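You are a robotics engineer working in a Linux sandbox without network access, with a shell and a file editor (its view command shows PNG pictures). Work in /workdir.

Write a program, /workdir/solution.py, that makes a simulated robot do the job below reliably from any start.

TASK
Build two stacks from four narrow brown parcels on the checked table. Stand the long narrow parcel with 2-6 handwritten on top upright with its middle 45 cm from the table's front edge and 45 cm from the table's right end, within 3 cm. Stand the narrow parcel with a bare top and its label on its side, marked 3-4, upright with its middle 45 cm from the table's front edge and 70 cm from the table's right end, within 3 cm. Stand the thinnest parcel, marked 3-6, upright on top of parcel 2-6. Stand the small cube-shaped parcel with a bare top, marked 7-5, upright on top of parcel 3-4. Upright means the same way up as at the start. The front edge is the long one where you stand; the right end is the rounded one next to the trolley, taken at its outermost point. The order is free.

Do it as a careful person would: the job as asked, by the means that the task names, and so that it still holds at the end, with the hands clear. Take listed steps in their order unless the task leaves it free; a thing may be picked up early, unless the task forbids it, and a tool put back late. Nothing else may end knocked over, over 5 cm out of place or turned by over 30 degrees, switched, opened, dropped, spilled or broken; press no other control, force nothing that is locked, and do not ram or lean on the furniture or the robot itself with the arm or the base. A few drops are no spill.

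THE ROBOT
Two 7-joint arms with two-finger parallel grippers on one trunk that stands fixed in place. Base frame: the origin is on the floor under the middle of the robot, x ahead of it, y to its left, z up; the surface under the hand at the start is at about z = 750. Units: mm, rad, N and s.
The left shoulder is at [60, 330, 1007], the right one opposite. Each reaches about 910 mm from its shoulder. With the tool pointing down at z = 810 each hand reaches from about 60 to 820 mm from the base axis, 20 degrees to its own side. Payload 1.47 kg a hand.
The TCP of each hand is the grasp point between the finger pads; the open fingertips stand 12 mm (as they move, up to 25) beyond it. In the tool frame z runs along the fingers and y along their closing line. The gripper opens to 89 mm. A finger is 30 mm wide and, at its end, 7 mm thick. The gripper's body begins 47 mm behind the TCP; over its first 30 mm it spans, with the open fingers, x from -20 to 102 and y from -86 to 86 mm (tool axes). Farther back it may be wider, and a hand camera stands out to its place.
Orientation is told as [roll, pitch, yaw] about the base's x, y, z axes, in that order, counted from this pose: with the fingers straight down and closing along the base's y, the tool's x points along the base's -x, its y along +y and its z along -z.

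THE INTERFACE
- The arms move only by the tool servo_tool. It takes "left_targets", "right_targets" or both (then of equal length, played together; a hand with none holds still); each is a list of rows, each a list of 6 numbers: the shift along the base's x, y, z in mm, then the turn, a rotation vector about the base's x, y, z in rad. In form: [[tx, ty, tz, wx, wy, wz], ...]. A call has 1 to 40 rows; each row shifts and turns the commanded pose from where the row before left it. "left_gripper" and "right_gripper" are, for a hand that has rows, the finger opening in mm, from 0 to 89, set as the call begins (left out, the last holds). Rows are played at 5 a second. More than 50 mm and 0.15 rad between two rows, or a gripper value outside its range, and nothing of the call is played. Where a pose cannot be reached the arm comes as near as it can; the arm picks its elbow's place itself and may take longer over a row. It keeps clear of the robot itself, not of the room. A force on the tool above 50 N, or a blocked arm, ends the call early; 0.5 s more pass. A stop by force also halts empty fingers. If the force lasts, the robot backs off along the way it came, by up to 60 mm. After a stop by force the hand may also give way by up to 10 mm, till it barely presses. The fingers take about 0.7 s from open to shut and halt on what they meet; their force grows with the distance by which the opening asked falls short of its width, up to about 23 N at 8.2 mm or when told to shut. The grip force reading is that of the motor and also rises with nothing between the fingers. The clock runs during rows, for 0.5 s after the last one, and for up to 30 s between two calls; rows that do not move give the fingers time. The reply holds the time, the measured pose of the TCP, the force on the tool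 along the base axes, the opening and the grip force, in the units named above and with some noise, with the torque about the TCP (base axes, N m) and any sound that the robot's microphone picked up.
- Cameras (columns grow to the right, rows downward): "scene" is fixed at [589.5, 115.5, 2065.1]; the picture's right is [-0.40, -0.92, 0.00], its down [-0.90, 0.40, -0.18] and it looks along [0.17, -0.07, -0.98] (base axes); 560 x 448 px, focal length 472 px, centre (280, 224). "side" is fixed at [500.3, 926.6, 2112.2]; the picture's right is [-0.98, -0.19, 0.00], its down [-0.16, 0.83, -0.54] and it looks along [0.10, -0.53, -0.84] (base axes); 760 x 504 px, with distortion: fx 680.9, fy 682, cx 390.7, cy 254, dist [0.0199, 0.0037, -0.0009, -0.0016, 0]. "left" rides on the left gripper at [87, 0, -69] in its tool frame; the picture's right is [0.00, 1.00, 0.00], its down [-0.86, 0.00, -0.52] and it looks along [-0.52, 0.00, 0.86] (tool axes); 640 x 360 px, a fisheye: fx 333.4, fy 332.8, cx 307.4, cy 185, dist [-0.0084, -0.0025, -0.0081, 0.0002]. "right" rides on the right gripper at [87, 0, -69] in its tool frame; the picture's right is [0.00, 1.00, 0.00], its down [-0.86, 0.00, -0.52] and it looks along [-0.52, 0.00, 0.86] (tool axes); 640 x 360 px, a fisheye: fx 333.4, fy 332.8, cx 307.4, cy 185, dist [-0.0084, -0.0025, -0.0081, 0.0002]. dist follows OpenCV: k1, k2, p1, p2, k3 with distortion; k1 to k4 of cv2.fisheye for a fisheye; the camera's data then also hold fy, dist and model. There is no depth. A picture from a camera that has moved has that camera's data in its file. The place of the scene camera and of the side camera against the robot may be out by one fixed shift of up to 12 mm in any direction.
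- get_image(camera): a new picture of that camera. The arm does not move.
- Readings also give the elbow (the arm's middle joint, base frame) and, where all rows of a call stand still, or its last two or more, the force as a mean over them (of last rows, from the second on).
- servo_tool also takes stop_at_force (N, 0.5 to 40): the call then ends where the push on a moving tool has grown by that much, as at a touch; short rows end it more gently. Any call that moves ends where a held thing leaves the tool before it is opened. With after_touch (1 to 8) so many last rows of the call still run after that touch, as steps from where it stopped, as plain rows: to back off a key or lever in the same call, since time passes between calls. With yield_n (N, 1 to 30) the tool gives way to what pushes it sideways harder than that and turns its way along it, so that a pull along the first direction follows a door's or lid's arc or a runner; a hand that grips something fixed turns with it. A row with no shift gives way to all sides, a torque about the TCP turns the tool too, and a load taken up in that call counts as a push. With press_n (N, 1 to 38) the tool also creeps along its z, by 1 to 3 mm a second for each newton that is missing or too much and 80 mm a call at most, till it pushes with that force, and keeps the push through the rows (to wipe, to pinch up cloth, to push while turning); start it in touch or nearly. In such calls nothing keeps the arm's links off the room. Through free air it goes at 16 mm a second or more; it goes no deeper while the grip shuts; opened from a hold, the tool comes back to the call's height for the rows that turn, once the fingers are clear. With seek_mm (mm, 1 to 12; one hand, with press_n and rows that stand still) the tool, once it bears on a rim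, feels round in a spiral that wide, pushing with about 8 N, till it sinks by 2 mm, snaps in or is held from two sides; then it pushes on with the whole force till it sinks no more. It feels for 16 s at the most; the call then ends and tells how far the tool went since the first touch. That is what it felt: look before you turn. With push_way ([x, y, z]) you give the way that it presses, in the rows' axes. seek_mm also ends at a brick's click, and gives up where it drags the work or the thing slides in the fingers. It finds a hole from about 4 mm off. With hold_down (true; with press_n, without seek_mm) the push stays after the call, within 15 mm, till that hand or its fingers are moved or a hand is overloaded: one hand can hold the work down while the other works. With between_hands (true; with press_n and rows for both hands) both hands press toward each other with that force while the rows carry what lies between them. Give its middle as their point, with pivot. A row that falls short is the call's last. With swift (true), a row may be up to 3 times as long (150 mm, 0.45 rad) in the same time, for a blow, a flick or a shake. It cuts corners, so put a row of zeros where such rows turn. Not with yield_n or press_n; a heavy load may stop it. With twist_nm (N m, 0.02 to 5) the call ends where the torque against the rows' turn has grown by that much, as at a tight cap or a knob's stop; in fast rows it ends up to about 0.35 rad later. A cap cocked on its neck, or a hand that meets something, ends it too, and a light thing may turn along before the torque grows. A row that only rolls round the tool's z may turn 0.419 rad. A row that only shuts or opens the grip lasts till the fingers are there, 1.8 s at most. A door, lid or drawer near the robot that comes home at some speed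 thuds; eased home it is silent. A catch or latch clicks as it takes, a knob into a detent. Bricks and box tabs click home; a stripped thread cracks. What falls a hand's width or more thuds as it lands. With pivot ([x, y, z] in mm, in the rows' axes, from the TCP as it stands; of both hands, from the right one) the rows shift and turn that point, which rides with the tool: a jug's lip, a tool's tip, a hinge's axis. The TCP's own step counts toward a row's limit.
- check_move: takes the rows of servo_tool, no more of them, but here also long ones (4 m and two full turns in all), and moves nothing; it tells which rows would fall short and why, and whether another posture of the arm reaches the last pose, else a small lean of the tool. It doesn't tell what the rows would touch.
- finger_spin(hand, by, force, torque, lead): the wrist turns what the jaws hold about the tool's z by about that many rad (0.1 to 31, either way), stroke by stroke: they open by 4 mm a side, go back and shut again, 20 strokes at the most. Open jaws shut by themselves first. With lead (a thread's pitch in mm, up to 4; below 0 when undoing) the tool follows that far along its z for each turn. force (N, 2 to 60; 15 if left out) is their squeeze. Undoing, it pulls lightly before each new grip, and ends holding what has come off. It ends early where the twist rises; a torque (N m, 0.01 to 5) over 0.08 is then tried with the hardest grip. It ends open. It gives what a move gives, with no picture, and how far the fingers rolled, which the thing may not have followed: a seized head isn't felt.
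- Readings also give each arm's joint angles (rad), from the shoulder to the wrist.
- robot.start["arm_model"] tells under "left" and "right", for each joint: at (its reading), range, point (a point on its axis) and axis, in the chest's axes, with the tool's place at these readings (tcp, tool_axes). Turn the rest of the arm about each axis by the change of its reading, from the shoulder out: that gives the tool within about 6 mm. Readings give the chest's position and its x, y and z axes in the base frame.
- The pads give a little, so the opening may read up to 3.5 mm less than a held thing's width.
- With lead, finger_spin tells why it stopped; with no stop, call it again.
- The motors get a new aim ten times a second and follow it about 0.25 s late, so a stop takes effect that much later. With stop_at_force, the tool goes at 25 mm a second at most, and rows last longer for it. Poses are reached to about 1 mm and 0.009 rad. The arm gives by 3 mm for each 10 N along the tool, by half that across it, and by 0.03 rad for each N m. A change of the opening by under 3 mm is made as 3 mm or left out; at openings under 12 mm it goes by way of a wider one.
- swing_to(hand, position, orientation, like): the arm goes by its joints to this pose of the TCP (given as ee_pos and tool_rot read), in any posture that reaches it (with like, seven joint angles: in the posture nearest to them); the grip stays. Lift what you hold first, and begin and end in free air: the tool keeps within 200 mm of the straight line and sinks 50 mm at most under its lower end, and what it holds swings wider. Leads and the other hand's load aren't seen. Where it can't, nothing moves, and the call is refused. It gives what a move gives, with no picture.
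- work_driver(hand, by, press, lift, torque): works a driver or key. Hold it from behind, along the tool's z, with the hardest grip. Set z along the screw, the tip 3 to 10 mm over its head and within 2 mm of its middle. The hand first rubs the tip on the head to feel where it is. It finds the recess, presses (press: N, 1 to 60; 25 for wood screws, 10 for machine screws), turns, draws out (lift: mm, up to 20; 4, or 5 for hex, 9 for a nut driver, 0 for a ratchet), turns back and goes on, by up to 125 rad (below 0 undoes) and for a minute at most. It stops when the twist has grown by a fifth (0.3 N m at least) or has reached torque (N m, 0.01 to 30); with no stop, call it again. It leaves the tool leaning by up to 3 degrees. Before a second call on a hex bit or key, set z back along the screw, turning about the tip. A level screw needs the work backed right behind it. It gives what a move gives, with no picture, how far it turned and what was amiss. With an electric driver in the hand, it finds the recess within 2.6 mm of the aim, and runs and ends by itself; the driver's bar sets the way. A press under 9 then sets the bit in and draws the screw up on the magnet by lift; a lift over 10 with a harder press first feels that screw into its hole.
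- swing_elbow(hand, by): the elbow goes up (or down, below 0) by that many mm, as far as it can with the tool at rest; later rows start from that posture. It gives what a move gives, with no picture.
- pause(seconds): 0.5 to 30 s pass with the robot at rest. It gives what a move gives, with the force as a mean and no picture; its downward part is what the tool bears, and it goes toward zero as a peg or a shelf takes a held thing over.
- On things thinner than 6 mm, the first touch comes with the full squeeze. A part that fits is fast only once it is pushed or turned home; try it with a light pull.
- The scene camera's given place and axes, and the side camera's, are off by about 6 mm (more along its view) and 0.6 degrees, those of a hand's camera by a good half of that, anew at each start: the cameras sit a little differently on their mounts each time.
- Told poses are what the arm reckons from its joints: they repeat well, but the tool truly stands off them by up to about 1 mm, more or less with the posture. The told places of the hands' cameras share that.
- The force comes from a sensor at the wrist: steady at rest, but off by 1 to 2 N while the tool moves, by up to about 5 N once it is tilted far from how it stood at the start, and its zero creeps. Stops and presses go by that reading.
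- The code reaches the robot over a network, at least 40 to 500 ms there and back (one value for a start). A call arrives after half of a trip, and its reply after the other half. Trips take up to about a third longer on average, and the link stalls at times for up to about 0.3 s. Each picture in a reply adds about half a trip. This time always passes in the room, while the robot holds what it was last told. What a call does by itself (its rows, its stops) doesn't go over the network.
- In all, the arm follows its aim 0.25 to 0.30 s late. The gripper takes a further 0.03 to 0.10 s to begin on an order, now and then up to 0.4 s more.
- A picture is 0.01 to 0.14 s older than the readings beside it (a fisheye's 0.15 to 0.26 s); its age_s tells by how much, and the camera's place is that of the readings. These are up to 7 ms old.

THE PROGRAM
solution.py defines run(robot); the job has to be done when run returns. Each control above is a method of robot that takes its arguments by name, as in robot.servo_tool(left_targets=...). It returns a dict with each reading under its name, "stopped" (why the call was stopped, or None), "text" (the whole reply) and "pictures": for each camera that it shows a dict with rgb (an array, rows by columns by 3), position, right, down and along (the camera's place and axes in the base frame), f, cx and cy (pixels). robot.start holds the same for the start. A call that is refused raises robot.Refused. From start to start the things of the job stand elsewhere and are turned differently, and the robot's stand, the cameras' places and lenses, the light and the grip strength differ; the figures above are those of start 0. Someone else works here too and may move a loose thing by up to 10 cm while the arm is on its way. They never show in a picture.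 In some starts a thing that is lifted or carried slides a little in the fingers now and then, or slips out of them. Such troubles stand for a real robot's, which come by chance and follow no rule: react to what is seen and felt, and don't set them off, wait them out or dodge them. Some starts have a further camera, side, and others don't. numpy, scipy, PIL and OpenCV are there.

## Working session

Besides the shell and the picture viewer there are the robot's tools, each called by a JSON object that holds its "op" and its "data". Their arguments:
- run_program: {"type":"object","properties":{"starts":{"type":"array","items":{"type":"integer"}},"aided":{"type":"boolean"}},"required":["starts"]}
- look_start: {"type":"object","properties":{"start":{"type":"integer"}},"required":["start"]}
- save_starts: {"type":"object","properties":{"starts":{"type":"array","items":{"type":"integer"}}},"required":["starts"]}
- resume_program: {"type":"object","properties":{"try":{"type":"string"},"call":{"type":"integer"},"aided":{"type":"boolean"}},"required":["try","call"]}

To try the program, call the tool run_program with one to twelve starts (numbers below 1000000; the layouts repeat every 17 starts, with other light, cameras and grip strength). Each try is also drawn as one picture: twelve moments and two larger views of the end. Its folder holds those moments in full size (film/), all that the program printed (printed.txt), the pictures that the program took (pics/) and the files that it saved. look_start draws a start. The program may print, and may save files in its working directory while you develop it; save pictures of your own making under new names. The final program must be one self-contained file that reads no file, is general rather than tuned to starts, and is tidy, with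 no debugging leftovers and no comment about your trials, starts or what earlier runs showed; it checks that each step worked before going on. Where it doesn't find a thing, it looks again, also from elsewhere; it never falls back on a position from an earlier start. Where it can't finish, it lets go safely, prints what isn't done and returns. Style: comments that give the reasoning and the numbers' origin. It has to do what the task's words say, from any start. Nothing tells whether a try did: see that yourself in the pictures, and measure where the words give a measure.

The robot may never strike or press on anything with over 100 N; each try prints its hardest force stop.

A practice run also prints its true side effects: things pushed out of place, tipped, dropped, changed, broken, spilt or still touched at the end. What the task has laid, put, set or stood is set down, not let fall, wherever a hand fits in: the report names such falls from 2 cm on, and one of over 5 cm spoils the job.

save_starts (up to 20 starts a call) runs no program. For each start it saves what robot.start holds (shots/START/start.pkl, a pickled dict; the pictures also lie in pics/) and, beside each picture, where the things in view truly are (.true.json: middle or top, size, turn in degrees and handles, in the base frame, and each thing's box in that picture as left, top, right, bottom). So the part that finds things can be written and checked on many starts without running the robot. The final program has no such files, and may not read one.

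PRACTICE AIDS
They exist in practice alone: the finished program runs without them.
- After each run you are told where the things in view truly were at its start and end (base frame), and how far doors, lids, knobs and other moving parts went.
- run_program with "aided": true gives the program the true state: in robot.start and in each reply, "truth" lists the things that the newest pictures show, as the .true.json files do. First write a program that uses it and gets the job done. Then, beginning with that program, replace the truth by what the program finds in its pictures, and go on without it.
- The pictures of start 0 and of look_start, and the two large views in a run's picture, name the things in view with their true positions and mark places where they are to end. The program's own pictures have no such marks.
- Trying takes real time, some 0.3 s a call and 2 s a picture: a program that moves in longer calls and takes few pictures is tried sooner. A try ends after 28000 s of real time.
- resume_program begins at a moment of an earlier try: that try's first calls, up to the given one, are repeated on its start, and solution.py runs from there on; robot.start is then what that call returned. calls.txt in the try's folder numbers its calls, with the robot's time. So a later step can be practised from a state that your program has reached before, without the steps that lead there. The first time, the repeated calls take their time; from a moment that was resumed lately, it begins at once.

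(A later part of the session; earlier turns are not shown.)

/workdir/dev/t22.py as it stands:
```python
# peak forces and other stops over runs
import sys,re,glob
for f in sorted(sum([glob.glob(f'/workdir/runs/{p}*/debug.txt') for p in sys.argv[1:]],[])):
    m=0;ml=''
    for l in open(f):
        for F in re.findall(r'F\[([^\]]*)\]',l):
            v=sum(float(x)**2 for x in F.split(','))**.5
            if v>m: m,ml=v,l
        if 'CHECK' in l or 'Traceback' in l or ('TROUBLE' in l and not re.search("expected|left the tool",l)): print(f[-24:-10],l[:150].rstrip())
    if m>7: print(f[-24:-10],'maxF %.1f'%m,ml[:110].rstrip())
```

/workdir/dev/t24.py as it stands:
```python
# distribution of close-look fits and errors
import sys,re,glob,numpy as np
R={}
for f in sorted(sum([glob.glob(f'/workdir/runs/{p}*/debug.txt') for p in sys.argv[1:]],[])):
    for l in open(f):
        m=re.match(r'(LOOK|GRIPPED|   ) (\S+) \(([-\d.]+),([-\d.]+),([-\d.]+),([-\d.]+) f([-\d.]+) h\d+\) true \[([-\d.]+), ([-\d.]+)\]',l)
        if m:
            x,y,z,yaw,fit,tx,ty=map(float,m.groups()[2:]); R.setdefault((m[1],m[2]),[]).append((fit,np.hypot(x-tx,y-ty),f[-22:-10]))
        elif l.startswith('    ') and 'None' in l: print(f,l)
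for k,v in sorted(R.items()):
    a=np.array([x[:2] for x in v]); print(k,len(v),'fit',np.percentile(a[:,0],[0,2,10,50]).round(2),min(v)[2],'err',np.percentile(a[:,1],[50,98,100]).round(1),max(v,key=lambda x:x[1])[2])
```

{"op": "run_program", "data": {"starts": [1003,1005,244,245,246,247,248,249,250,251], "aided": true}}

```text
start 1003: the program ran to its end; ended at 179 s after 118 calls; force stops 0; side effects: none; picture: runs/016_start1003/film.png
truly, at the start (base frame, mm): parcel middle [584.0, -19.0, 810.0], turned -90.0 degrees; sorting table top [960.0, 60.0, 750.0], turned -90.0 degrees; parcel middle [565.0, 239.0, 810.0], turned -90.0 degrees; parcel middle [568.0, -224.0, 810.0], turned -43.0 degrees; parcel middle [599.0, 379.0, 795.0], turned -33.0 degrees
truly, at the end (base frame, mm): parcel middle [810.0, -96.0, 810.0], turned -90.0 degrees; sorting table top [960.0, 60.0, 750.0], turned -90.0 degrees; parcel middle [811.0, 154.0, 810.0], turned -90.0 degrees; parcel middle [811.0, -96.0, 930.0], turned 0.0 degrees; parcel middle [812.0, 155.0, 915.0], turned -90.0 degrees
truly, parts that move: scanner trigger slides from 0 (shut) to 5 (open) mm: -0 at the start, -0 to -0 on the way, -0 at the end
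Looking again: parcel 3-4 isn't where it was expected
Parcel 3-6 has slid in the fingers; setting it down for a new grip
Looking again: parcel 3-6 isn't where it was expected
Both stacks stand in place.

start 1005: the program ran to its end; ended at 159 s after 90 calls; force stops 0; side effects: none; picture: runs/016_start1005/film.png
truly, at the start (base frame, mm): parcel middle [527.0, -69.0, 810.0], turned -90.0 degrees; sorting table top [910.0, 60.0, 750.0], turned -90.0 degrees; parcel middle [506.0, 214.0, 810.0], turned -90.0 degrees; parcel middle [512.0, -201.0, 810.0], turned 171.0 degrees; parcel middle [496.0, 370.0, 795.0], turned 131.0 degrees
truly, at the end (base frame, mm): parcel middle [761.0, -98.0, 810.0], turned -90.0 degrees; sorting table top [910.0, 60.0, 750.0], turned -90.0 degrees; parcel middle [761.0, 152.0, 810.0], turned -90.0 degrees; parcel middle [760.0, -99.0, 930.0], turned 179.0 degrees; parcel middle [764.0, 151.0, 915.0], turned 90.0 degrees
truly, parts that move: scanner trigger slides from 0 (shut) to 5 (open) mm: -0 at the start, -0 to -0 on the way, -0 at the end
Parcel 2-6 has slid in the fingers; setting it down for a new grip
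Both stacks stand in place.

start 244: the program ran to its end; ended at 156 s after 103 calls; force stops 0; side effects: none; picture: runs/016_start244/film.png
truly, at the start (base frame, mm): parcel middle [569.0, -156.0, 810.0], turned -90.0 degrees; sorting table top [960.0, 60.0, 750.0], turned -90.0 degrees; parcel middle [575.0, 163.0, 810.0], turned -90.0 degrees; parcel middle [580.0, -276.0, 810.0], turned 147.0 degrees; parcel middle [526.0, 338.0, 795.0], turned -129.0 degrees
truly, at the end (base frame, mm): parcel middle [809.0, -97.0, 810.0], turned -90.0 degrees; sorting table top [960.0, 60.0, 750.0], turned -90.0 degrees; parcel middle [810.0, 152.0, 810.0], turned -90.0 degrees; parcel middle [809.0, -98.0, 930.0], turned -180.0 degrees; parcel middle [810.0, 152.0, 915.0], turned -90.0 degrees
truly, parts that move: scanner trigger slides from 0 (shut) to 5 (open) mm: -0 at the start, -0 to -0 on the way, -0 at the end
Looking again: parcel 2-6 isn't where it was expected
Parcel 3-6 has slid in the fingers; setting it down for a new grip
Both stacks stand in place.

start 245: the program ran to its end; ended at 174 s after 109 calls; force stops 0; side effects: none; picture: runs/016_start245/film.png
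truly, at the start (base frame, mm): parcel middle [612.0, -24.0, 810.0], turned -90.0 degrees; sorting table top [960.0, 60.0, 750.0], turned -90.0 degrees; parcel middle [590.0, 141.0, 810.0], turned -90.0 degrees; parcel middle [568.0, -244.0, 810.0], turned -60.0 degrees; parcel middle [579.0, 423.0, 795.0], turned 32.0 degrees
truly, at the end (base frame, mm): parcel middle [810.0, -95.0, 810.0], turned -90.0 degrees; sorting table top [960.0, 60.0, 750.0], turned -90.0 degrees; parcel middle [810.0, 156.0, 810.0], turned -90.0 degrees; parcel middle [811.0, -95.0, 930.0], turned 0.0 degrees; parcel middle [811.0, 154.0, 915.0], turned 90.0 degrees
truly, parts that move: scanner trigger slides from 0 (shut) to 5 (open) mm: -0 at the start, -0 to -0 on the way, -0 at the end
Parcel 2-6 has slid in the fingers; setting it down for a new grip
Looking again: stopped in row 6 (left hand): the held thing left the tool; the commanded pose is now the measured one
Both stacks stand in place.

start 246: the program ran to its end; ended at 127 s after 79 calls; force stops 0; side effects: none; picture: runs/016_start246/film.png
truly, at the start (base frame, mm): parcel middle [610.0, -171.0, 810.0], turned -90.0 degrees; sorting table top [960.0, 10.0, 750.0], turned -90.0 degrees; parcel middle [614.0, 88.0, 810.0], turned -90.0 degrees; parcel middle [598.0, -340.0, 810.0], turned -15.0 degrees; parcel middle [585.0, 339.0, 795.0], turned -179.0 degrees
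truly, at the end (base frame, mm): parcel middle [809.0, -146.0, 810.0], turned -90.0 degrees; sorting table top [960.0, 10.0, 750.0], turned -90.0 degrees; parcel middle [812.0, 101.0, 810.0], turned -90.0 degrees; parcel middle [808.0, -148.0, 930.0], turned 0.0 degrees; parcel middle [811.0, 99.0, 915.0], turned -90.0 degrees
truly, parts that move: scanner trigger slides from 0 (shut) to 5 (open) mm: -0 at the start, -0 to -0 on the way, -0 at the end
Both stacks stand in place.

start 247: the program ran to its end; ended at 188 s after 126 calls; force stops 0; side effects: none; picture: runs/016_start247/film.png
truly, at the start (base frame, mm): parcel middle [580.0, -33.0, 810.0], turned -90.0 degrees; sorting table top [960.0, 10.0, 750.0], turned -90.0 degrees; parcel middle [586.0, 153.0, 810.0], turned -90.0 degrees; parcel middle [564.0, -266.0, 810.0], turned 54.0 degrees; parcel middle [573.0, 374.0, 795.0], turned 90.0 degrees
truly, at the end (base frame, mm): parcel middle [809.0, -146.0, 810.0], turned -90.0 degrees; sorting table top [960.0, 10.0, 750.0], turned -90.0 degrees; parcel middle [810.0, 105.0, 810.0], turned -90.0 degrees; parcel middle [810.0, -146.0, 930.0], turned -1.0 degrees; parcel middle [811.0, 104.0, 915.0], turned 90.0 degrees
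truly, parts that move: scanner trigger slides from 0 (shut) to 5 (open) mm: -0 at the start, -0 to -0 on the way, -0 at the end
Parcel 2-6 has slid in the fingers; setting it down for a new grip
Parcel 3-6 has slid in the fingers; setting it down for a new grip
Parcel 7-5 has slid in the fingers; setting it down for a new grip
Looking again: parcel 7-5 isn't where it was expected
Both stacks stand in place.

start 248: the program ran to its end; ended at 141 s after 86 calls; force stops 0; side effects: none; picture: runs/016_start248/film.png
truly, at the start (base frame, mm): parcel middle [604.0, -33.0, 810.0], turned -90.0 degrees; sorting table top [1010.0, 60.0, 750.0], turned -90.0 degrees; parcel middle [620.0, 182.0, 810.0], turned -90.0 degrees; parcel middle [610.0, -209.0, 810.0], turned 178.0 degrees; parcel middle [569.0, 349.0, 795.0], turned 44.0 degrees
truly, at the end (base frame, mm): parcel middle [860.0, -97.0, 810.0], turned -90.0 degrees; sorting table top [1010.0, 60.0, 750.0], turned -90.0 degrees; parcel middle [860.0, 152.0, 810.0], turned -90.0 degrees; parcel middle [861.0, -97.0, 930.0], turned 180.0 degrees; parcel middle [860.0, 152.0, 915.0], turned 90.0 degrees
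truly, parts that move: scanner trigger slides from 0 (shut) to 5 (open) mm: -0 at the start, -0 to -0 on the way, -0 at the end
Looking again: parcel 2-6 isn't where it was expected
Both stacks stand in place.

start 249: the program ran to its end; ended at 121 s after 77 calls; force stops 0; side effects: none; picture: runs/016_start249/film.png
truly, at the start (base frame, mm): parcel middle [609.0, -25.0, 810.0], turned -90.0 degrees; sorting table top [960.0, 10.0, 750.0], turned -90.0 degrees; parcel middle [607.0, 130.0, 810.0], turned -90.0 degrees; parcel middle [589.0, -280.0, 810.0], turned 57.0 degrees; parcel middle [601.0, 374.0, 795.0], turned -60.0 degrees
truly, at the end (base frame, mm): parcel middle [808.0, -144.0, 810.0], turned -90.0 degrees; sorting table top [960.0, 10.0, 750.0], turned -90.0 degrees; parcel middle [809.0, 106.0, 810.0], turned -90.0 degrees; parcel middle [807.0, -145.0, 930.0], turned 0.0 degrees; parcel middle [809.0, 106.0, 915.0], turned -91.0 degrees
truly, parts that move: scanner trigger slides from 0 (shut) to 5 (open) mm: -0 at the start, -0 to -0 on the way, -0 at the end
Both stacks stand in place.

start 250: the program ran to its end; ended at 118 s after 75 calls; force stops 0; side effects: none; picture: runs/016_start250/film.png
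truly, at the start (base frame, mm): parcel middle [559.0, -140.0, 810.0], turned -90.0 degrees; sorting table top [910.0, 60.0, 750.0], turned -90.0 degrees; parcel middle [527.0, 123.0, 810.0], turned -90.0 degrees; parcel middle [548.0, -281.0, 810.0], turned -101.0 degrees; parcel middle [569.0, 344.0, 795.0], turned 46.0 degrees
truly, at the end (base frame, mm): parcel middle [759.0, -97.0, 810.0], turned -90.0 degrees; sorting table top [910.0, 60.0, 750.0], turned -90.0 degrees; parcel middle [760.0, 152.0, 810.0], turned -90.0 degrees; parcel middle [758.0, -97.0, 930.0], turned 180.0 degrees; parcel middle [759.0, 151.0, 915.0], turned 90.0 degrees
truly, parts that move: scanner trigger slides from 0 (shut) to 5 (open) mm: -0 at the start, -0 to -0 on the way, -0 at the end
Both stacks stand in place.

start 251: the program ran to its end; ended at 239 s after 140 calls; force stops 0; side effects: none; picture: runs/016_start251/film.png
truly, at the start (base frame, mm): parcel middle [503.0, -104.0, 810.0], turned -90.0 degrees; sorting table top [910.0, 110.0, 750.0], turned -90.0 degrees; parcel middle [485.0, 181.0, 810.0], turned -90.0 degrees; parcel middle [536.0, -254.0, 810.0], turned -95.0 degrees; parcel middle [541.0, 391.0, 795.0], turned -32.0 degrees
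truly, at the end (base frame, mm): parcel middle [760.0, -47.0, 810.0], turned -90.0 degrees; sorting table top [910.0, 110.0, 750.0], turned -90.0 degrees; parcel middle [761.0, 203.0, 810.0], turned -90.0 degrees; parcel middle [796.0, -109.0, 810.0], turned -178.0 degrees; parcel middle [762.0, 203.0, 915.0], turned -91.0 degrees
truly, parts that move: scanner trigger slides from 0 (shut) to 5 (open) mm: -0 at the start, -0 to -0 on the way, -0 at the end
Looking again: parcel 2-6 isn't where it was expected
Looking again: stopped in row 7 (right hand): the held thing left the tool; the commanded pose is now the measured one
Looking again: stopped in row 7 (right hand): the held thing left the tool; the commanded pose is now the measured one
Looking again: the left hand didn't reach its pose
Looking again: the right hand didn't reach its pose
Looking again: the right hand didn't reach its pose
Looking again: the right hand didn't reach its pose
Looking again: the right hand didn't reach its pose
Not seen in place: parcel 3-6
```

```bash
cd /workdir && cp dev/core.py solution.py; python dev/t22.py 016; python dev/t24.py 016
```

```text
s/016_start251   CHECK right hand would fall short: row 8, 9 (row 8: joint 1 at its end (1 is at the shoulder); short by 14.0 mm and 0.0 rad; another posture of the
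s/016_start251 TROUBLE in survey the left hand didn't reach its pose
s/016_start251 TROUBLE in survey the right hand didn't reach its pose
s/016_start251 TROUBLE in survey the right hand didn't reach its pose
s/016_start251 TROUBLE in survey the right hand didn't reach its pose
s/016_start251 TROUBLE in survey the right hand didn't reach its pose
('   ', '2-6') 29 fit [1.2  1.22 1.29 1.54] 016_start248 err [0.9 2.3 2.7] 016_start246
('   ', '3-4') 29 fit [1.19 1.19 1.21 1.29] 016_start250 err [0.7 1.9 1.9] 016_start245
('   ', '3-6') 29 fit [1.11 1.11 1.16 1.32] 016_start250 err [0.8 2.6 3.1] 016_start246
('   ', '7-5') 29 fit [1.04 1.06 1.22 1.29] 16_start1005 err [1.3 2.3 2.3] 016_start244
('GRIPPED', '2-6') 14 fit [0.97 0.99 1.07 1.28] 016_start251 err [0.9 1.7 1.7] 016_start246
('GRIPPED', '3-4') 11 fit [0.75 0.77 0.83 1.04] 016_start249 err [1.9 4.  4.2] 016_start251
('GRIPPED', '3-6') 14 fit [1.06 1.08 1.19 1.39] 016_start246 err [1.2 3.  3.3] 016_start246
('GRIPPED', '7-5') 12 fit [0.78 0.79 0.83 0.95] 016_start248 err [1.2 4.6 4.7] 016_start247
('LOOK', '2-6') 37 fit [1.15 1.21 1.33 1.5 ] 016_start247 err [0.9 3.1 3.9] 016_start251
('LOOK', '3-4') 29 fit [1.05 1.05 1.09 1.3 ] 016_start247 err [0.8 2.1 2.1] 016_start249
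('LOOK', '3-6') 26 fit [1.18 1.19 1.25 1.38] 016_start248 err [0.6 2.5 3.1] 016_start246
('LOOK', '7-5') 24 fit [1.19 1.19 1.22 1.34] 016_start248 err [0.8 1.6 1.6] 16_start1005
```

```bash
cd /workdir && ls runs | tail -20 && cat runs/016_start251/debug.txt | cut -c1-260 | head -150
```

```text
014_start1006
014_start1007
014_start1008
014_start1009
014_start1010
014_start1011
014_start1012
015_start1003
015_start1005
015_start1010
016_start1003
016_start1005
016_start244
016_start245
016_start246
016_start247
016_start248
016_start249
016_start250
016_start251
  #1 5.9 l n26 [559.6, 189.5, 1148.9] F[-0.2, 0.1, -0.3] w88.8 r n26 [560.3, -190.7, 1150.3] F[-0.4, 0.2, -0.1] w88.8 
  #4 9.0 l n7 [689.4, 229.8, 1149.0] F[-0.3, -0.3, -0.3] w88.8 r n7 [690.3, -230.4, 1150.8] F[-0.2, 0.3, -0.1] w88.8 
SURVEY cpu6.2 corner [ 327.8 -495.2] -0.0058 clutter 2384 {'left': [1.1, 3.0, 5.9, 3.0, -5.0, 4.0], 'right': [1.6, 1.2, 3.2, -6.0, 3.0, 2.0]}
    2-6 (502.5,-105.4,750.0,0.0 f1.33 h120) true [503.0, -104.0] z750.0 yaw-90.0 tilt0
    3-4 (484.2,181.1,750.0,0.4 f1.21 h120) true [485.0, 181.0] z750.0 yaw-90.0 tilt0
    3-6 (534.3,-253.6,750.0,84.0 f1.11 h120) true [536.0, -254.0] z750.0 yaw-95.0 tilt0
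    7-5 (540.7,392.3,750.0,59.8 f1.26 h90) true [541.0, 391.0] z750.0 yaw-32.0 tilt0
PLAN cpu0.1 ('2-6', 'right', 'lean20 d32 o89.0', [[[758, -48, 866]]])
  #8 19.8 l n14 [439.6, 350.1, 1128.8] F[-0.1, 0.2, -0.2] w88.8 r n14 [503.0, -105.5, 915.7] F[-0.3, 0.1, 0.3] w88.8 
LOOK 2-6 (503.0,-104.5,750.0,-0.3 f1.58 h120) true [503.0, -104.0] z750.0 yaw-90.0 tilt0
  #10 21.7 r n3 [502.8, -104.9, 902.1] F[-0.2, 0.2, 0.1] w88.8 
  #11 25.1 r n13 [502.8, -104.6, 839.0] F[-0.2, 0.2, 0.1] w88.8 
  #12 26.9 r n3 [502.8, -105.2, 840.0] F[-0.4, 0.4, 3.4] w70.0 
GRIPPED 2-6 (503.0,-106.4,746.6,1.3 f0.97 h120) true [503.0, -105.0] z750.0 yaw-90.0 tilt0
  #14 28.8 r n3 [502.4, -104.9, 866.7] F[-0.4, 0.0, -2.8] w69.6 
LABEL 2-6 True (503.0,-106.4,746.6,1.3 f0.97 h120) true [503.0, -105.0] z777.0 yaw-90.0 tilt0
  #16 33.0 r n15 [757.7, -48.0, 866.9] F[0.4, 0.7, 0.2] w70.4 
  #17 34.2 r n9 [757.7, -48.0, 866.9] F[0.4, 0.4, 0.4] w70.4 stopped in row 2 (right hand): the force on the tool changed by as much as was asked; the 
  #18 35.7 r n3 [757.8, -48.0, 866.9] F[-0.3, 0.1, 0.0] w88.4 
  #19 37.7 r n6 [757.8, -47.7, 959.4] F[-0.2, 0.1, 0.0] w88.4 
TROUBLE in look_at parcel 2-6 isn't where it was expected
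  #21 41.4 l n12 [559.3, 189.6, 1148.4] F[0.0, 0.1, -0.1] w88.8 r n12 [559.6, -189.6, 1149.1] F[-0.1, 0.3, 0.3] w88.4 
  #24 44.4 l n7 [689.2, 230.7, 1148.3] F[-0.2, 0.2, -0.4] w88.8 r n7 [689.5, -230.0, 1150.1] F[-0.1, 0.3, 0.2] w88.4 
SURVEY cpu4.9 corner [ 327.8 -495.2] -0.0058 clutter 2440 {'left': [1.1, 3.0, 5.9, 3.0, -5.0, 4.0], 'right': [1.6, 1.2, 3.2, -6.0, 3.0, 2.0]}
    2-6 (715.0,-50.8,750.0,2.5 f1.29 h120) true [715.0, -50.0] z750.0 yaw-87.0 tilt0
    3-4 (484.2,181.1,750.0,0.4 f1.21 h120) true [485.0, 181.0] z750.0 yaw-90.0 tilt0
    3-6 (534.3,-253.6,750.0,84.0 f1.11 h120) true [536.0, -254.0] z750.0 yaw-95.0 tilt0
    7-5 (540.7,392.3,750.0,59.8 f1.26 h90) true [541.0, 391.0] z750.0 yaw-32.0 tilt0
PLAN cpu0.1 ('2-6', 'right', 'lean20 d32 o89.0', [[[758, -48, 866]]])
  #28 53.8 l n13 [439.9, 349.9, 1128.7] F[-0.1, 0.2, -0.1] w88.8 r n13 [714.9, -50.6, 914.2] F[-0.1, 0.2, 0.0] w88.4 
LOOK 2-6 (715.5,-50.7,750.0,2.8 f1.57 h120) true [715.0, -50.0] z750.0 yaw-87.0 tilt0
  #30 55.7 r n3 [715.4, -50.1, 901.9] F[-0.1, 0.0, 0.2] w88.4 
  #31 59.1 r n13 [715.3, -50.3, 838.1] F[0.0, 0.3, 0.3] w88.4 
  #32 61.1 r n3 [715.5, -49.9, 839.2] F[0.0, -0.5, 3.8] w70.4 
GRIPPED 2-6 (715.5,-49.9,746.2,2.4 f1.44 h120) true [716.0, -50.0] z750.0 yaw-87.0 tilt0
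  #34 63.0 r n3 [715.6, -50.1, 866.2] F[-0.1, 0.1, -2.6] w70.4 
LABEL 2-6 True (715.5,-49.9,746.2,2.4 f1.44 h120) true [716.0, -50.0] z776.0 yaw-87.0 tilt0
  #36 65.0 r n4 [757.7, -47.4, 865.6] F[-0.3, 0.1, -2.6] w70.0 
  #37 67.4 r n9 [759.0, -47.2, 839.7] F[0.0, 0.0, -2.2] w70.0 stopped in row 8 (right hand): the force on the tool changed by as much as was asked; the 
  #38 68.9 r n3 [758.1, -46.8, 839.5] F[0.1, 0.0, 0.1] w88.8 
  #39 71.3 r n8 [758.1, -47.1, 960.0] F[-0.3, -0.1, 0.0] w88.8 
LOOK 2-6 (759.4,-47.7,750.0,-0.0 f1.60 h120) true [759.0, -47.0] z750.0 yaw-90.0 tilt0
PLAN cpu0.0 ('3-4', 'left', 'lean20 d32 o89.0', [[[760, 202, 866]]])
  #42 76.7 l n18 [484.5, 181.3, 913.6] F[0.0, 0.4, -0.2] w88.8 r n18 [439.7, -350.1, 1129.7] F[-0.5, 0.3, 0.2] w88.8 
LOOK 3-4 (485.6,180.4,750.0,-0.3 f1.19 h120) true [485.0, 181.0] z750.0 yaw-90.0 tilt0
  #44 78.6 l n3 [485.7, 180.9, 900.6] F[0.0, 0.3, -0.4] w88.8 
  #45 82.0 l n13 [485.8, 180.2, 836.5] F[0.0, 0.4, 0.1] w88.8 
  #46 83.8 l n3 [486.2, 180.3, 839.7] F[-2.5, 1.7, 6.1] w79.2 
GRIPPED 3-4 (485.6,176.8,750.8,0.6 f1.07 h120) true [486.0, 181.0] z750.0 yaw-90.0 tilt0
  #48 85.6 l n3 [485.8, 180.7, 864.8] F[0.1, 0.3, -2.4] w77.2 
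LABEL 3-4 True (485.6,176.8,750.8,0.6 f1.07 h120) true [486.0, 181.0] z773.0 yaw-90.0 tilt1
  #50 89.9 l n15 [759.6, 203.0, 864.4] F[-0.4, 0.7, -2.6] w75.6 
  #51 91.2 l n9 [760.4, 203.2, 863.7] F[0.1, 0.4, -2.3] w75.6 stopped in row 3 (left hand): the force on the tool changed by as much as was asked; the c
  #52 92.7 l n3 [759.9, 203.2, 863.4] F[0.0, 0.3, -0.3] w88.8 
  #53 94.7 l n6 [760.2, 203.2, 960.2] F[0.0, 0.3, -0.3] w88.8 
LOOK 3-4 (761.2,202.8,750.0,-0.8 f1.29 h120) true [761.0, 203.0] z750.0 yaw-90.0 tilt0
PLAN cpu0.0 ('3-6', 'right', 'lean20 d32 o89.0', [[[759, -198, 866]], [[759, -198, 986]], [[759, -48, 986]]])
  #56 99.9 l n18 [440.1, 349.2, 1130.1] F[-0.3, 0.2, -0.4] w88.8 r n18 [533.8, -253.6, 913.6] F[-0.4, 0.0, 0.0] w88.8 
LOOK 3-6 (535.8,-254.8,750.0,84.6 f1.21 h120) true [536.0, -254.0] z750.0 yaw-95.0 tilt0
  #58 101.8 r n3 [535.4, -253.9, 901.2] F[-0.1, -0.1, 0.2] w88.8 
  #59 105.2 r n13 [536.0, -254.4, 837.3] F[-0.2, 0.1, 0.0] w88.8 
  #60 107.0 r n3 [536.0, -254.5, 837.5] F[-0.1, -0.1, 0.1] w48.0 
GRIPPED 3-6 (534.9,-254.7,747.9,84.2 f1.15 h120) true [536.0, -254.0] z750.0 yaw-95.0 tilt0
  #62 108.9 r n3 [535.5, -254.8, 865.3] F[-0.1, 0.1, -1.7] w48.0 
LABEL 3-6 True (534.9,-254.7,747.9,84.2 f1.15 h120) true [535.0, -254.0] z778.0 yaw-95.0 tilt0
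  #64 114.1 r n20 [759.9, -197.4, 865.2] F[-0.1, 0.1, -1.6] w48.0 
LABEL 3-6 True (534.9,-254.7,747.9,84.2 f1.15 h120) true [760.0, -198.0] z777.0 yaw-180.0 tilt0
  #66 116.9 r n7 [760.0, -198.1, 985.7] F[0.0, 0.1, 0.0] w18.8 stopped in row 7 (right hand): the held thing left the tool; the commanded pose is now the heard=thud
TROUBLE in carry stopped in row 7 (right hand): the held thing left the tool; the commanded pose is now the measured one
  #67 118.4 r n3 [759.9, -198.2, 985.4] F[0.0, -0.1, 0.1] w88.8 
  #68 121.6 l n12 [560.2, 189.0, 1149.7] F[-0.2, 0.3, -0.5] w88.8 r n12 [559.7, -189.5, 1150.3] F[0.0, 0.2, 0.1] w88.8 
  #71 124.8 l n7 [690.2, 229.0, 1149.7] F[-0.2, 0.1, -0.8] w88.8 r n7 [689.8, -229.6, 1150.4] F[-0.1, 0.1, 0.1] w88.8 
SURVEY cpu4.8 corner [ 327.8 -495.2] -0.0058 clutter 2385 {'left': [1.1, 3.0, 5.9, 3.0, -5.0, 4.0], 'right': [1.6, 1.2, 3.2, -6.0, 3.0, 2.0]}
    2-6 (759.4,-47.7,750.0,-0.0 f1.60 h120) true [759.0, -47.0] z750.0 yaw-90.0 tilt0
    3-4 (761.2,202.8,750.0,-0.8 f1.29 h120) true [761.0, 203.0] z750.0 yaw-90.0 tilt0
    3-6 (722.7,-203.8,750.0,175.7 f1.42 h120) true [723.0, -203.0] z750.0 yaw176.0 tilt0
    7-5 (540.7,392.3,750.0,59.8 f1.26 h90) true [541.0, 391.0] z750.0 yaw-32.0 tilt0
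  CHECK right hand would fall short: row 8, 9 (row 8: joint 1 at its end (1 is at the shoulder); short by 14.0 mm and 0.0 rad; another posture of the arm reaches the last pose)
PLAN cpu0.1 ('3-6', 'right', 'lean22 d31 o89.0', [[[759, -198, 867]], [[759, -198, 987]], [[759, -48, 987]]])
  #76 133.9 l n11 [440.1, 349.2, 1129.5] F[0.0, 0.3, -0.7] w88.8 r n11 [722.1, -203.6, 915.5] F[-0.2, 0.0, 0.3] w88.8 
LOOK 3-6 (723.9,-203.6,750.0,-4.6 f1.34 h120) true [723.0, -203.0] z750.0 yaw176.0 tilt0
  #78 135.8 r n3 [723.3, -203.2, 902.2] F[0.0, -0.1, 0.2] w88.8 
  #79 139.2 r n13 [723.3, -203.1, 839.4] F[-0.2, -0.1, 0.3] w88.8 
  #80 141.1 r n3 [723.3, -203.3, 839.8] F[-0.3, -0.2, 0.2] w48.0 
GRIPPED 3-6 (724.0,-202.3,748.0,-5.7 f1.32 h120) true [723.0, -203.0] z750.0 yaw176.0 tilt0
  #82 143.0 r n3 [723.1, -203.3, 867.8] F[-0.2, 0.2, -1.7] w48.0 
LABEL 3-6 True (724.0,-202.3,748.0,-5.7 f1.32 h120) true [723.0, -204.0] z778.0 yaw176.0 tilt0
  #84 144.8 r n3 [758.7, -198.2, 867.5] F[-0.3, -0.1, -1.6] w48.0 
LABEL 3-6 True (724.0,-202.3,748.0,-5.7 f1.32 h120) true [759.0, -198.0] z771.0 yaw180.0 tilt2
  #86 147.5 r n7 [759.1, -197.9, 988.1] F[0.0, -0.1, -1.6] w48.0 
LABEL 3-6 True (724.0,-202.3,748.0,-5.7 f1.32 h120) true [760.0, -198.0] z891.0 yaw180.0 tilt2
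LOOK 2-6 (759.8,-50.8,750.0,-0.7 f1.46 h120) true [759.0, -47.0] z750.0 yaw-90.0 tilt0
  #88 150.1 r n9 [759.5, -75.7, 988.3] F[-0.3, -0.4, 0.3] w0.0 stopped in row 7 (right hand): the held thing left the tool; the commanded pose is now the heard=thud
TROUBLE in carry stopped in row 7 (right hand): the held thing left the tool; the commanded pose is now the measured one
  #89 152.1 r n3 [759.5, -75.6, 988.1] F[-0.2, -0.2, 0.0] w88.8 
  #90 154.3 l n13 [479.7, 296.9, 1136.1] F[0.0, 0.3, -0.9] w88.8 r n13 [758.0, -75.1, 1042.8] F[-0.2, -0.1, -0.1] w88.8 
TROUBLE in survey the left hand didn't reach its pose
  #91 157.4 l n7 [560.1, 188.7, 1150.4] F[-0.1, 0.5, -0.8] w88.8 r n7 [759.0, -77.0, 1043.0] F[-0.2, -0.1, 0.0] w88.8 
TROUBLE in survey the right hand didn't reach its pose
  #92 158.4 l n11 [560.1, 188.8, 1150.4] F[-0.1, 0.4, -0.8] w88.8 r n11 [758.0, -76.4, 1047.0] F[-0.1, -0.2, 0.0] w88.8 
TROUBLE in survey the right hand didn't reach its pose
  #93 159.4 l n11 [560.1, 188.8, 1150.4] F[0.0, 0.3, -0.8] w88.8 r n11 [757.5, -77.8, 1051.3] F[-0.1, 0.0, -0.1] w88.8 
TROUBLE in survey the right hand didn't reach its pose
  #94 160.5 l n10 [560.1, 188.8, 1150.4] F[0.0, 0.3, -0.8] w88.8 r n10 [756.3, -78.4, 1057.0] F[-0.1, -0.2, -0.1] w88.8 
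TROUBLE in survey the right hand didn't reach its pose
  #95 163.3 l n10 [560.3, 188.9, 1150.3] F[-0.1, 0.4, -0.9] w88.8 r n10 [559.8, -190.9, 1149.4] F[-0.2, 0.0, 0.0] w88.8 
  #98 166.4 l n7 [690.2, 229.1, 1150.3] F[-0.2, 0.0, -1.2] w88.8 r n7 [690.1, -230.9, 1149.1] F[0.0, 0.0, 0.1] w88.8 
SURVEY cpu4.7 corner [ 327.8 -495.2] -0.0058 clutter 2522 {'left': [1.1, 3.0, 5.9, 3.0, -5.0, 4.0], 'right': [1.6, 1.2, 3.2, -6.0, 3.0, 2.0]}
    2-6 (759.4,-47.7,750.0,-0.0 f1.60 h120) true [760.0, -47.0] z750.0 yaw-90.0 tilt0
    3-4 (761.2,202.8,750.0,-0.8 f1.29 h120) true [761.0, 203.0] z750.0 yaw-90.0 tilt0
    3-6 (795.3,-107.8,750.0,2.9 f1.44 h120) true [796.0, -109.0] z750.0 yaw-178.0 tilt0
    7-5 (540.7,392.3,750.0,59.8 f1.26 h90) true [541.0, 391.0] z750.0 yaw-32.0 tilt0
PLAN cpu9.8 ('7-5', 'left', 'lean20 d32 o89.0', [[[541, 392, 956]], [[761, 203, 956]]])
  #111 188.2 l n15 [540.7, 391.5, 885.3] F[-0.4, 0.0, -0.8] w88.8 r n15 [440.2, -350.7, 1129.4] F[0.0, -0.1, -0.1] w88.8 
LOOK 7-5 (541.3,391.5,750.0,57.3 f1.28 h90) true [541.0, 391.0] z750.0 yaw-32.0 tilt0
  #113 190.1 l n3 [541.9, 390.4, 885.5] F[-0.5, 0.2, -1.0] w88.8 
LOOK 7-5 (541.5,391.9,750.0,57.3 f1.29 h90) true [541.0, 391.0] z750.0 yaw-32.0 tilt0
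  #115 192.0 l n3 [541.8, 391.4, 872.2] F[-0.1, 0.2, -1.0] w88.8 
  #116 195.4 l n13 [542.1, 391.3, 808.7] F[-0.2, 0.1, -1.2] w88.8 
  #117 197.6 l n3 [542.3, 391.0, 811.1] F[-0.3, 0.2, 2.4] w79.2 
GRIPPED 7-5 (542.3,391.4,747.9,57.0 f1.20 h90) true [542.0, 391.0] z750.0 yaw-32.0 tilt0
  #119 199.5 l n3 [542.0, 391.0, 837.4] F[-0.2, 0.0, -2.1] w79.2 
LABEL 7-5 True (542.3,391.4,747.9,57.0 f1.20 h90) true [541.0, 391.0] z776.0 yaw-32.0 tilt0
  #121 202.3 l n8 [541.0, 391.9, 957.0] F[-0.3, 0.2, -2.2] w78.8 
LABEL 7-5 True (542.3,391.4,747.9,57.0 f1.20 h90) true [541.0, 392.0] z895.0 yaw-30.0 tilt0
  #123 206.8 l n16 [761.6, 202.5, 956.3] F[-0.1, 0.2, -2.1] w78.8 
  #124 209.0 l n9 [761.9, 202.3, 931.9] F[-0.2, 0.5, -0.9] w78.4 stopped in row 7 (left hand): the force on the tool changed by as much as was asked; the c
  #125 210.7 l n3 [761.8, 202.3, 931.8] F[-0.1, 0.4, -1.1] w88.8 
  #126 212.9 l n7 [761.4, 202.3, 1050.1] F[-0.1, 0.7, -1.2] w88.8 
LOOK 7-5 (761.7,202.4,870.0,-0.8 f1.35 h90) true [762.0, 203.0] z870.0 yaw-91.0 tilt0
PLAN cpu4.1 None
  #131 221.1 l n10 [559.6, 190.1, 1149.8] F[-0.1, 0.4, -1.1] w88.8 r n10 [560.4, -190.6, 1149.8] F[-0.1, -0.1, 0.1] w88.8 
  #134 224.1 l n7 [690.0, 230.6, 1150.1] F[-0.3, 0.4, -1.2] w88.8 r n7 [690.0, -230.3, 1149.2] F[0.1, 0.0, 0.1] w88.8 
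SURVEY cpu6.1 corner [ 327.8 -495.2] -0.0058 clutter 2522 {'left': [1.1, 3.0, 5.9, 3.0, -5.0, 4.0], 'right': [1.6, 1.2, 3.2, -6.0, 3.0, 2.0]}
    2-6 (759.4,-47.7,750.0,-0.0 f1.60 h120) true [760.0, -47.0] z750.0 yaw-90.0 tilt0
    3-4 (761.2,202.8,750.0,-0.8 f1.29 h120) true [761.0, 203.0] z750.0 yaw-90.0 tilt0
    3-6 (795.3,-107.8,750.0,2.9 f1.44 h120) true [796.0, -109.0] z750.0 yaw-178.0 tilt0
    7-5 (761.7,202.4,870.0,-0.8 f1.35 h90) true [762.0, 203.0] z870.0 yaw-91.0 tilt0
PLAN cpu4.0 None
  #140 238.8 l n11 [440.3, 349.8, 1130.1] F[-0.3, 0.3, -1.1] w88.8 r n11 [440.7, -350.9, 1129.1] F[0.1, -0.1, 0.2] w88.8 
```

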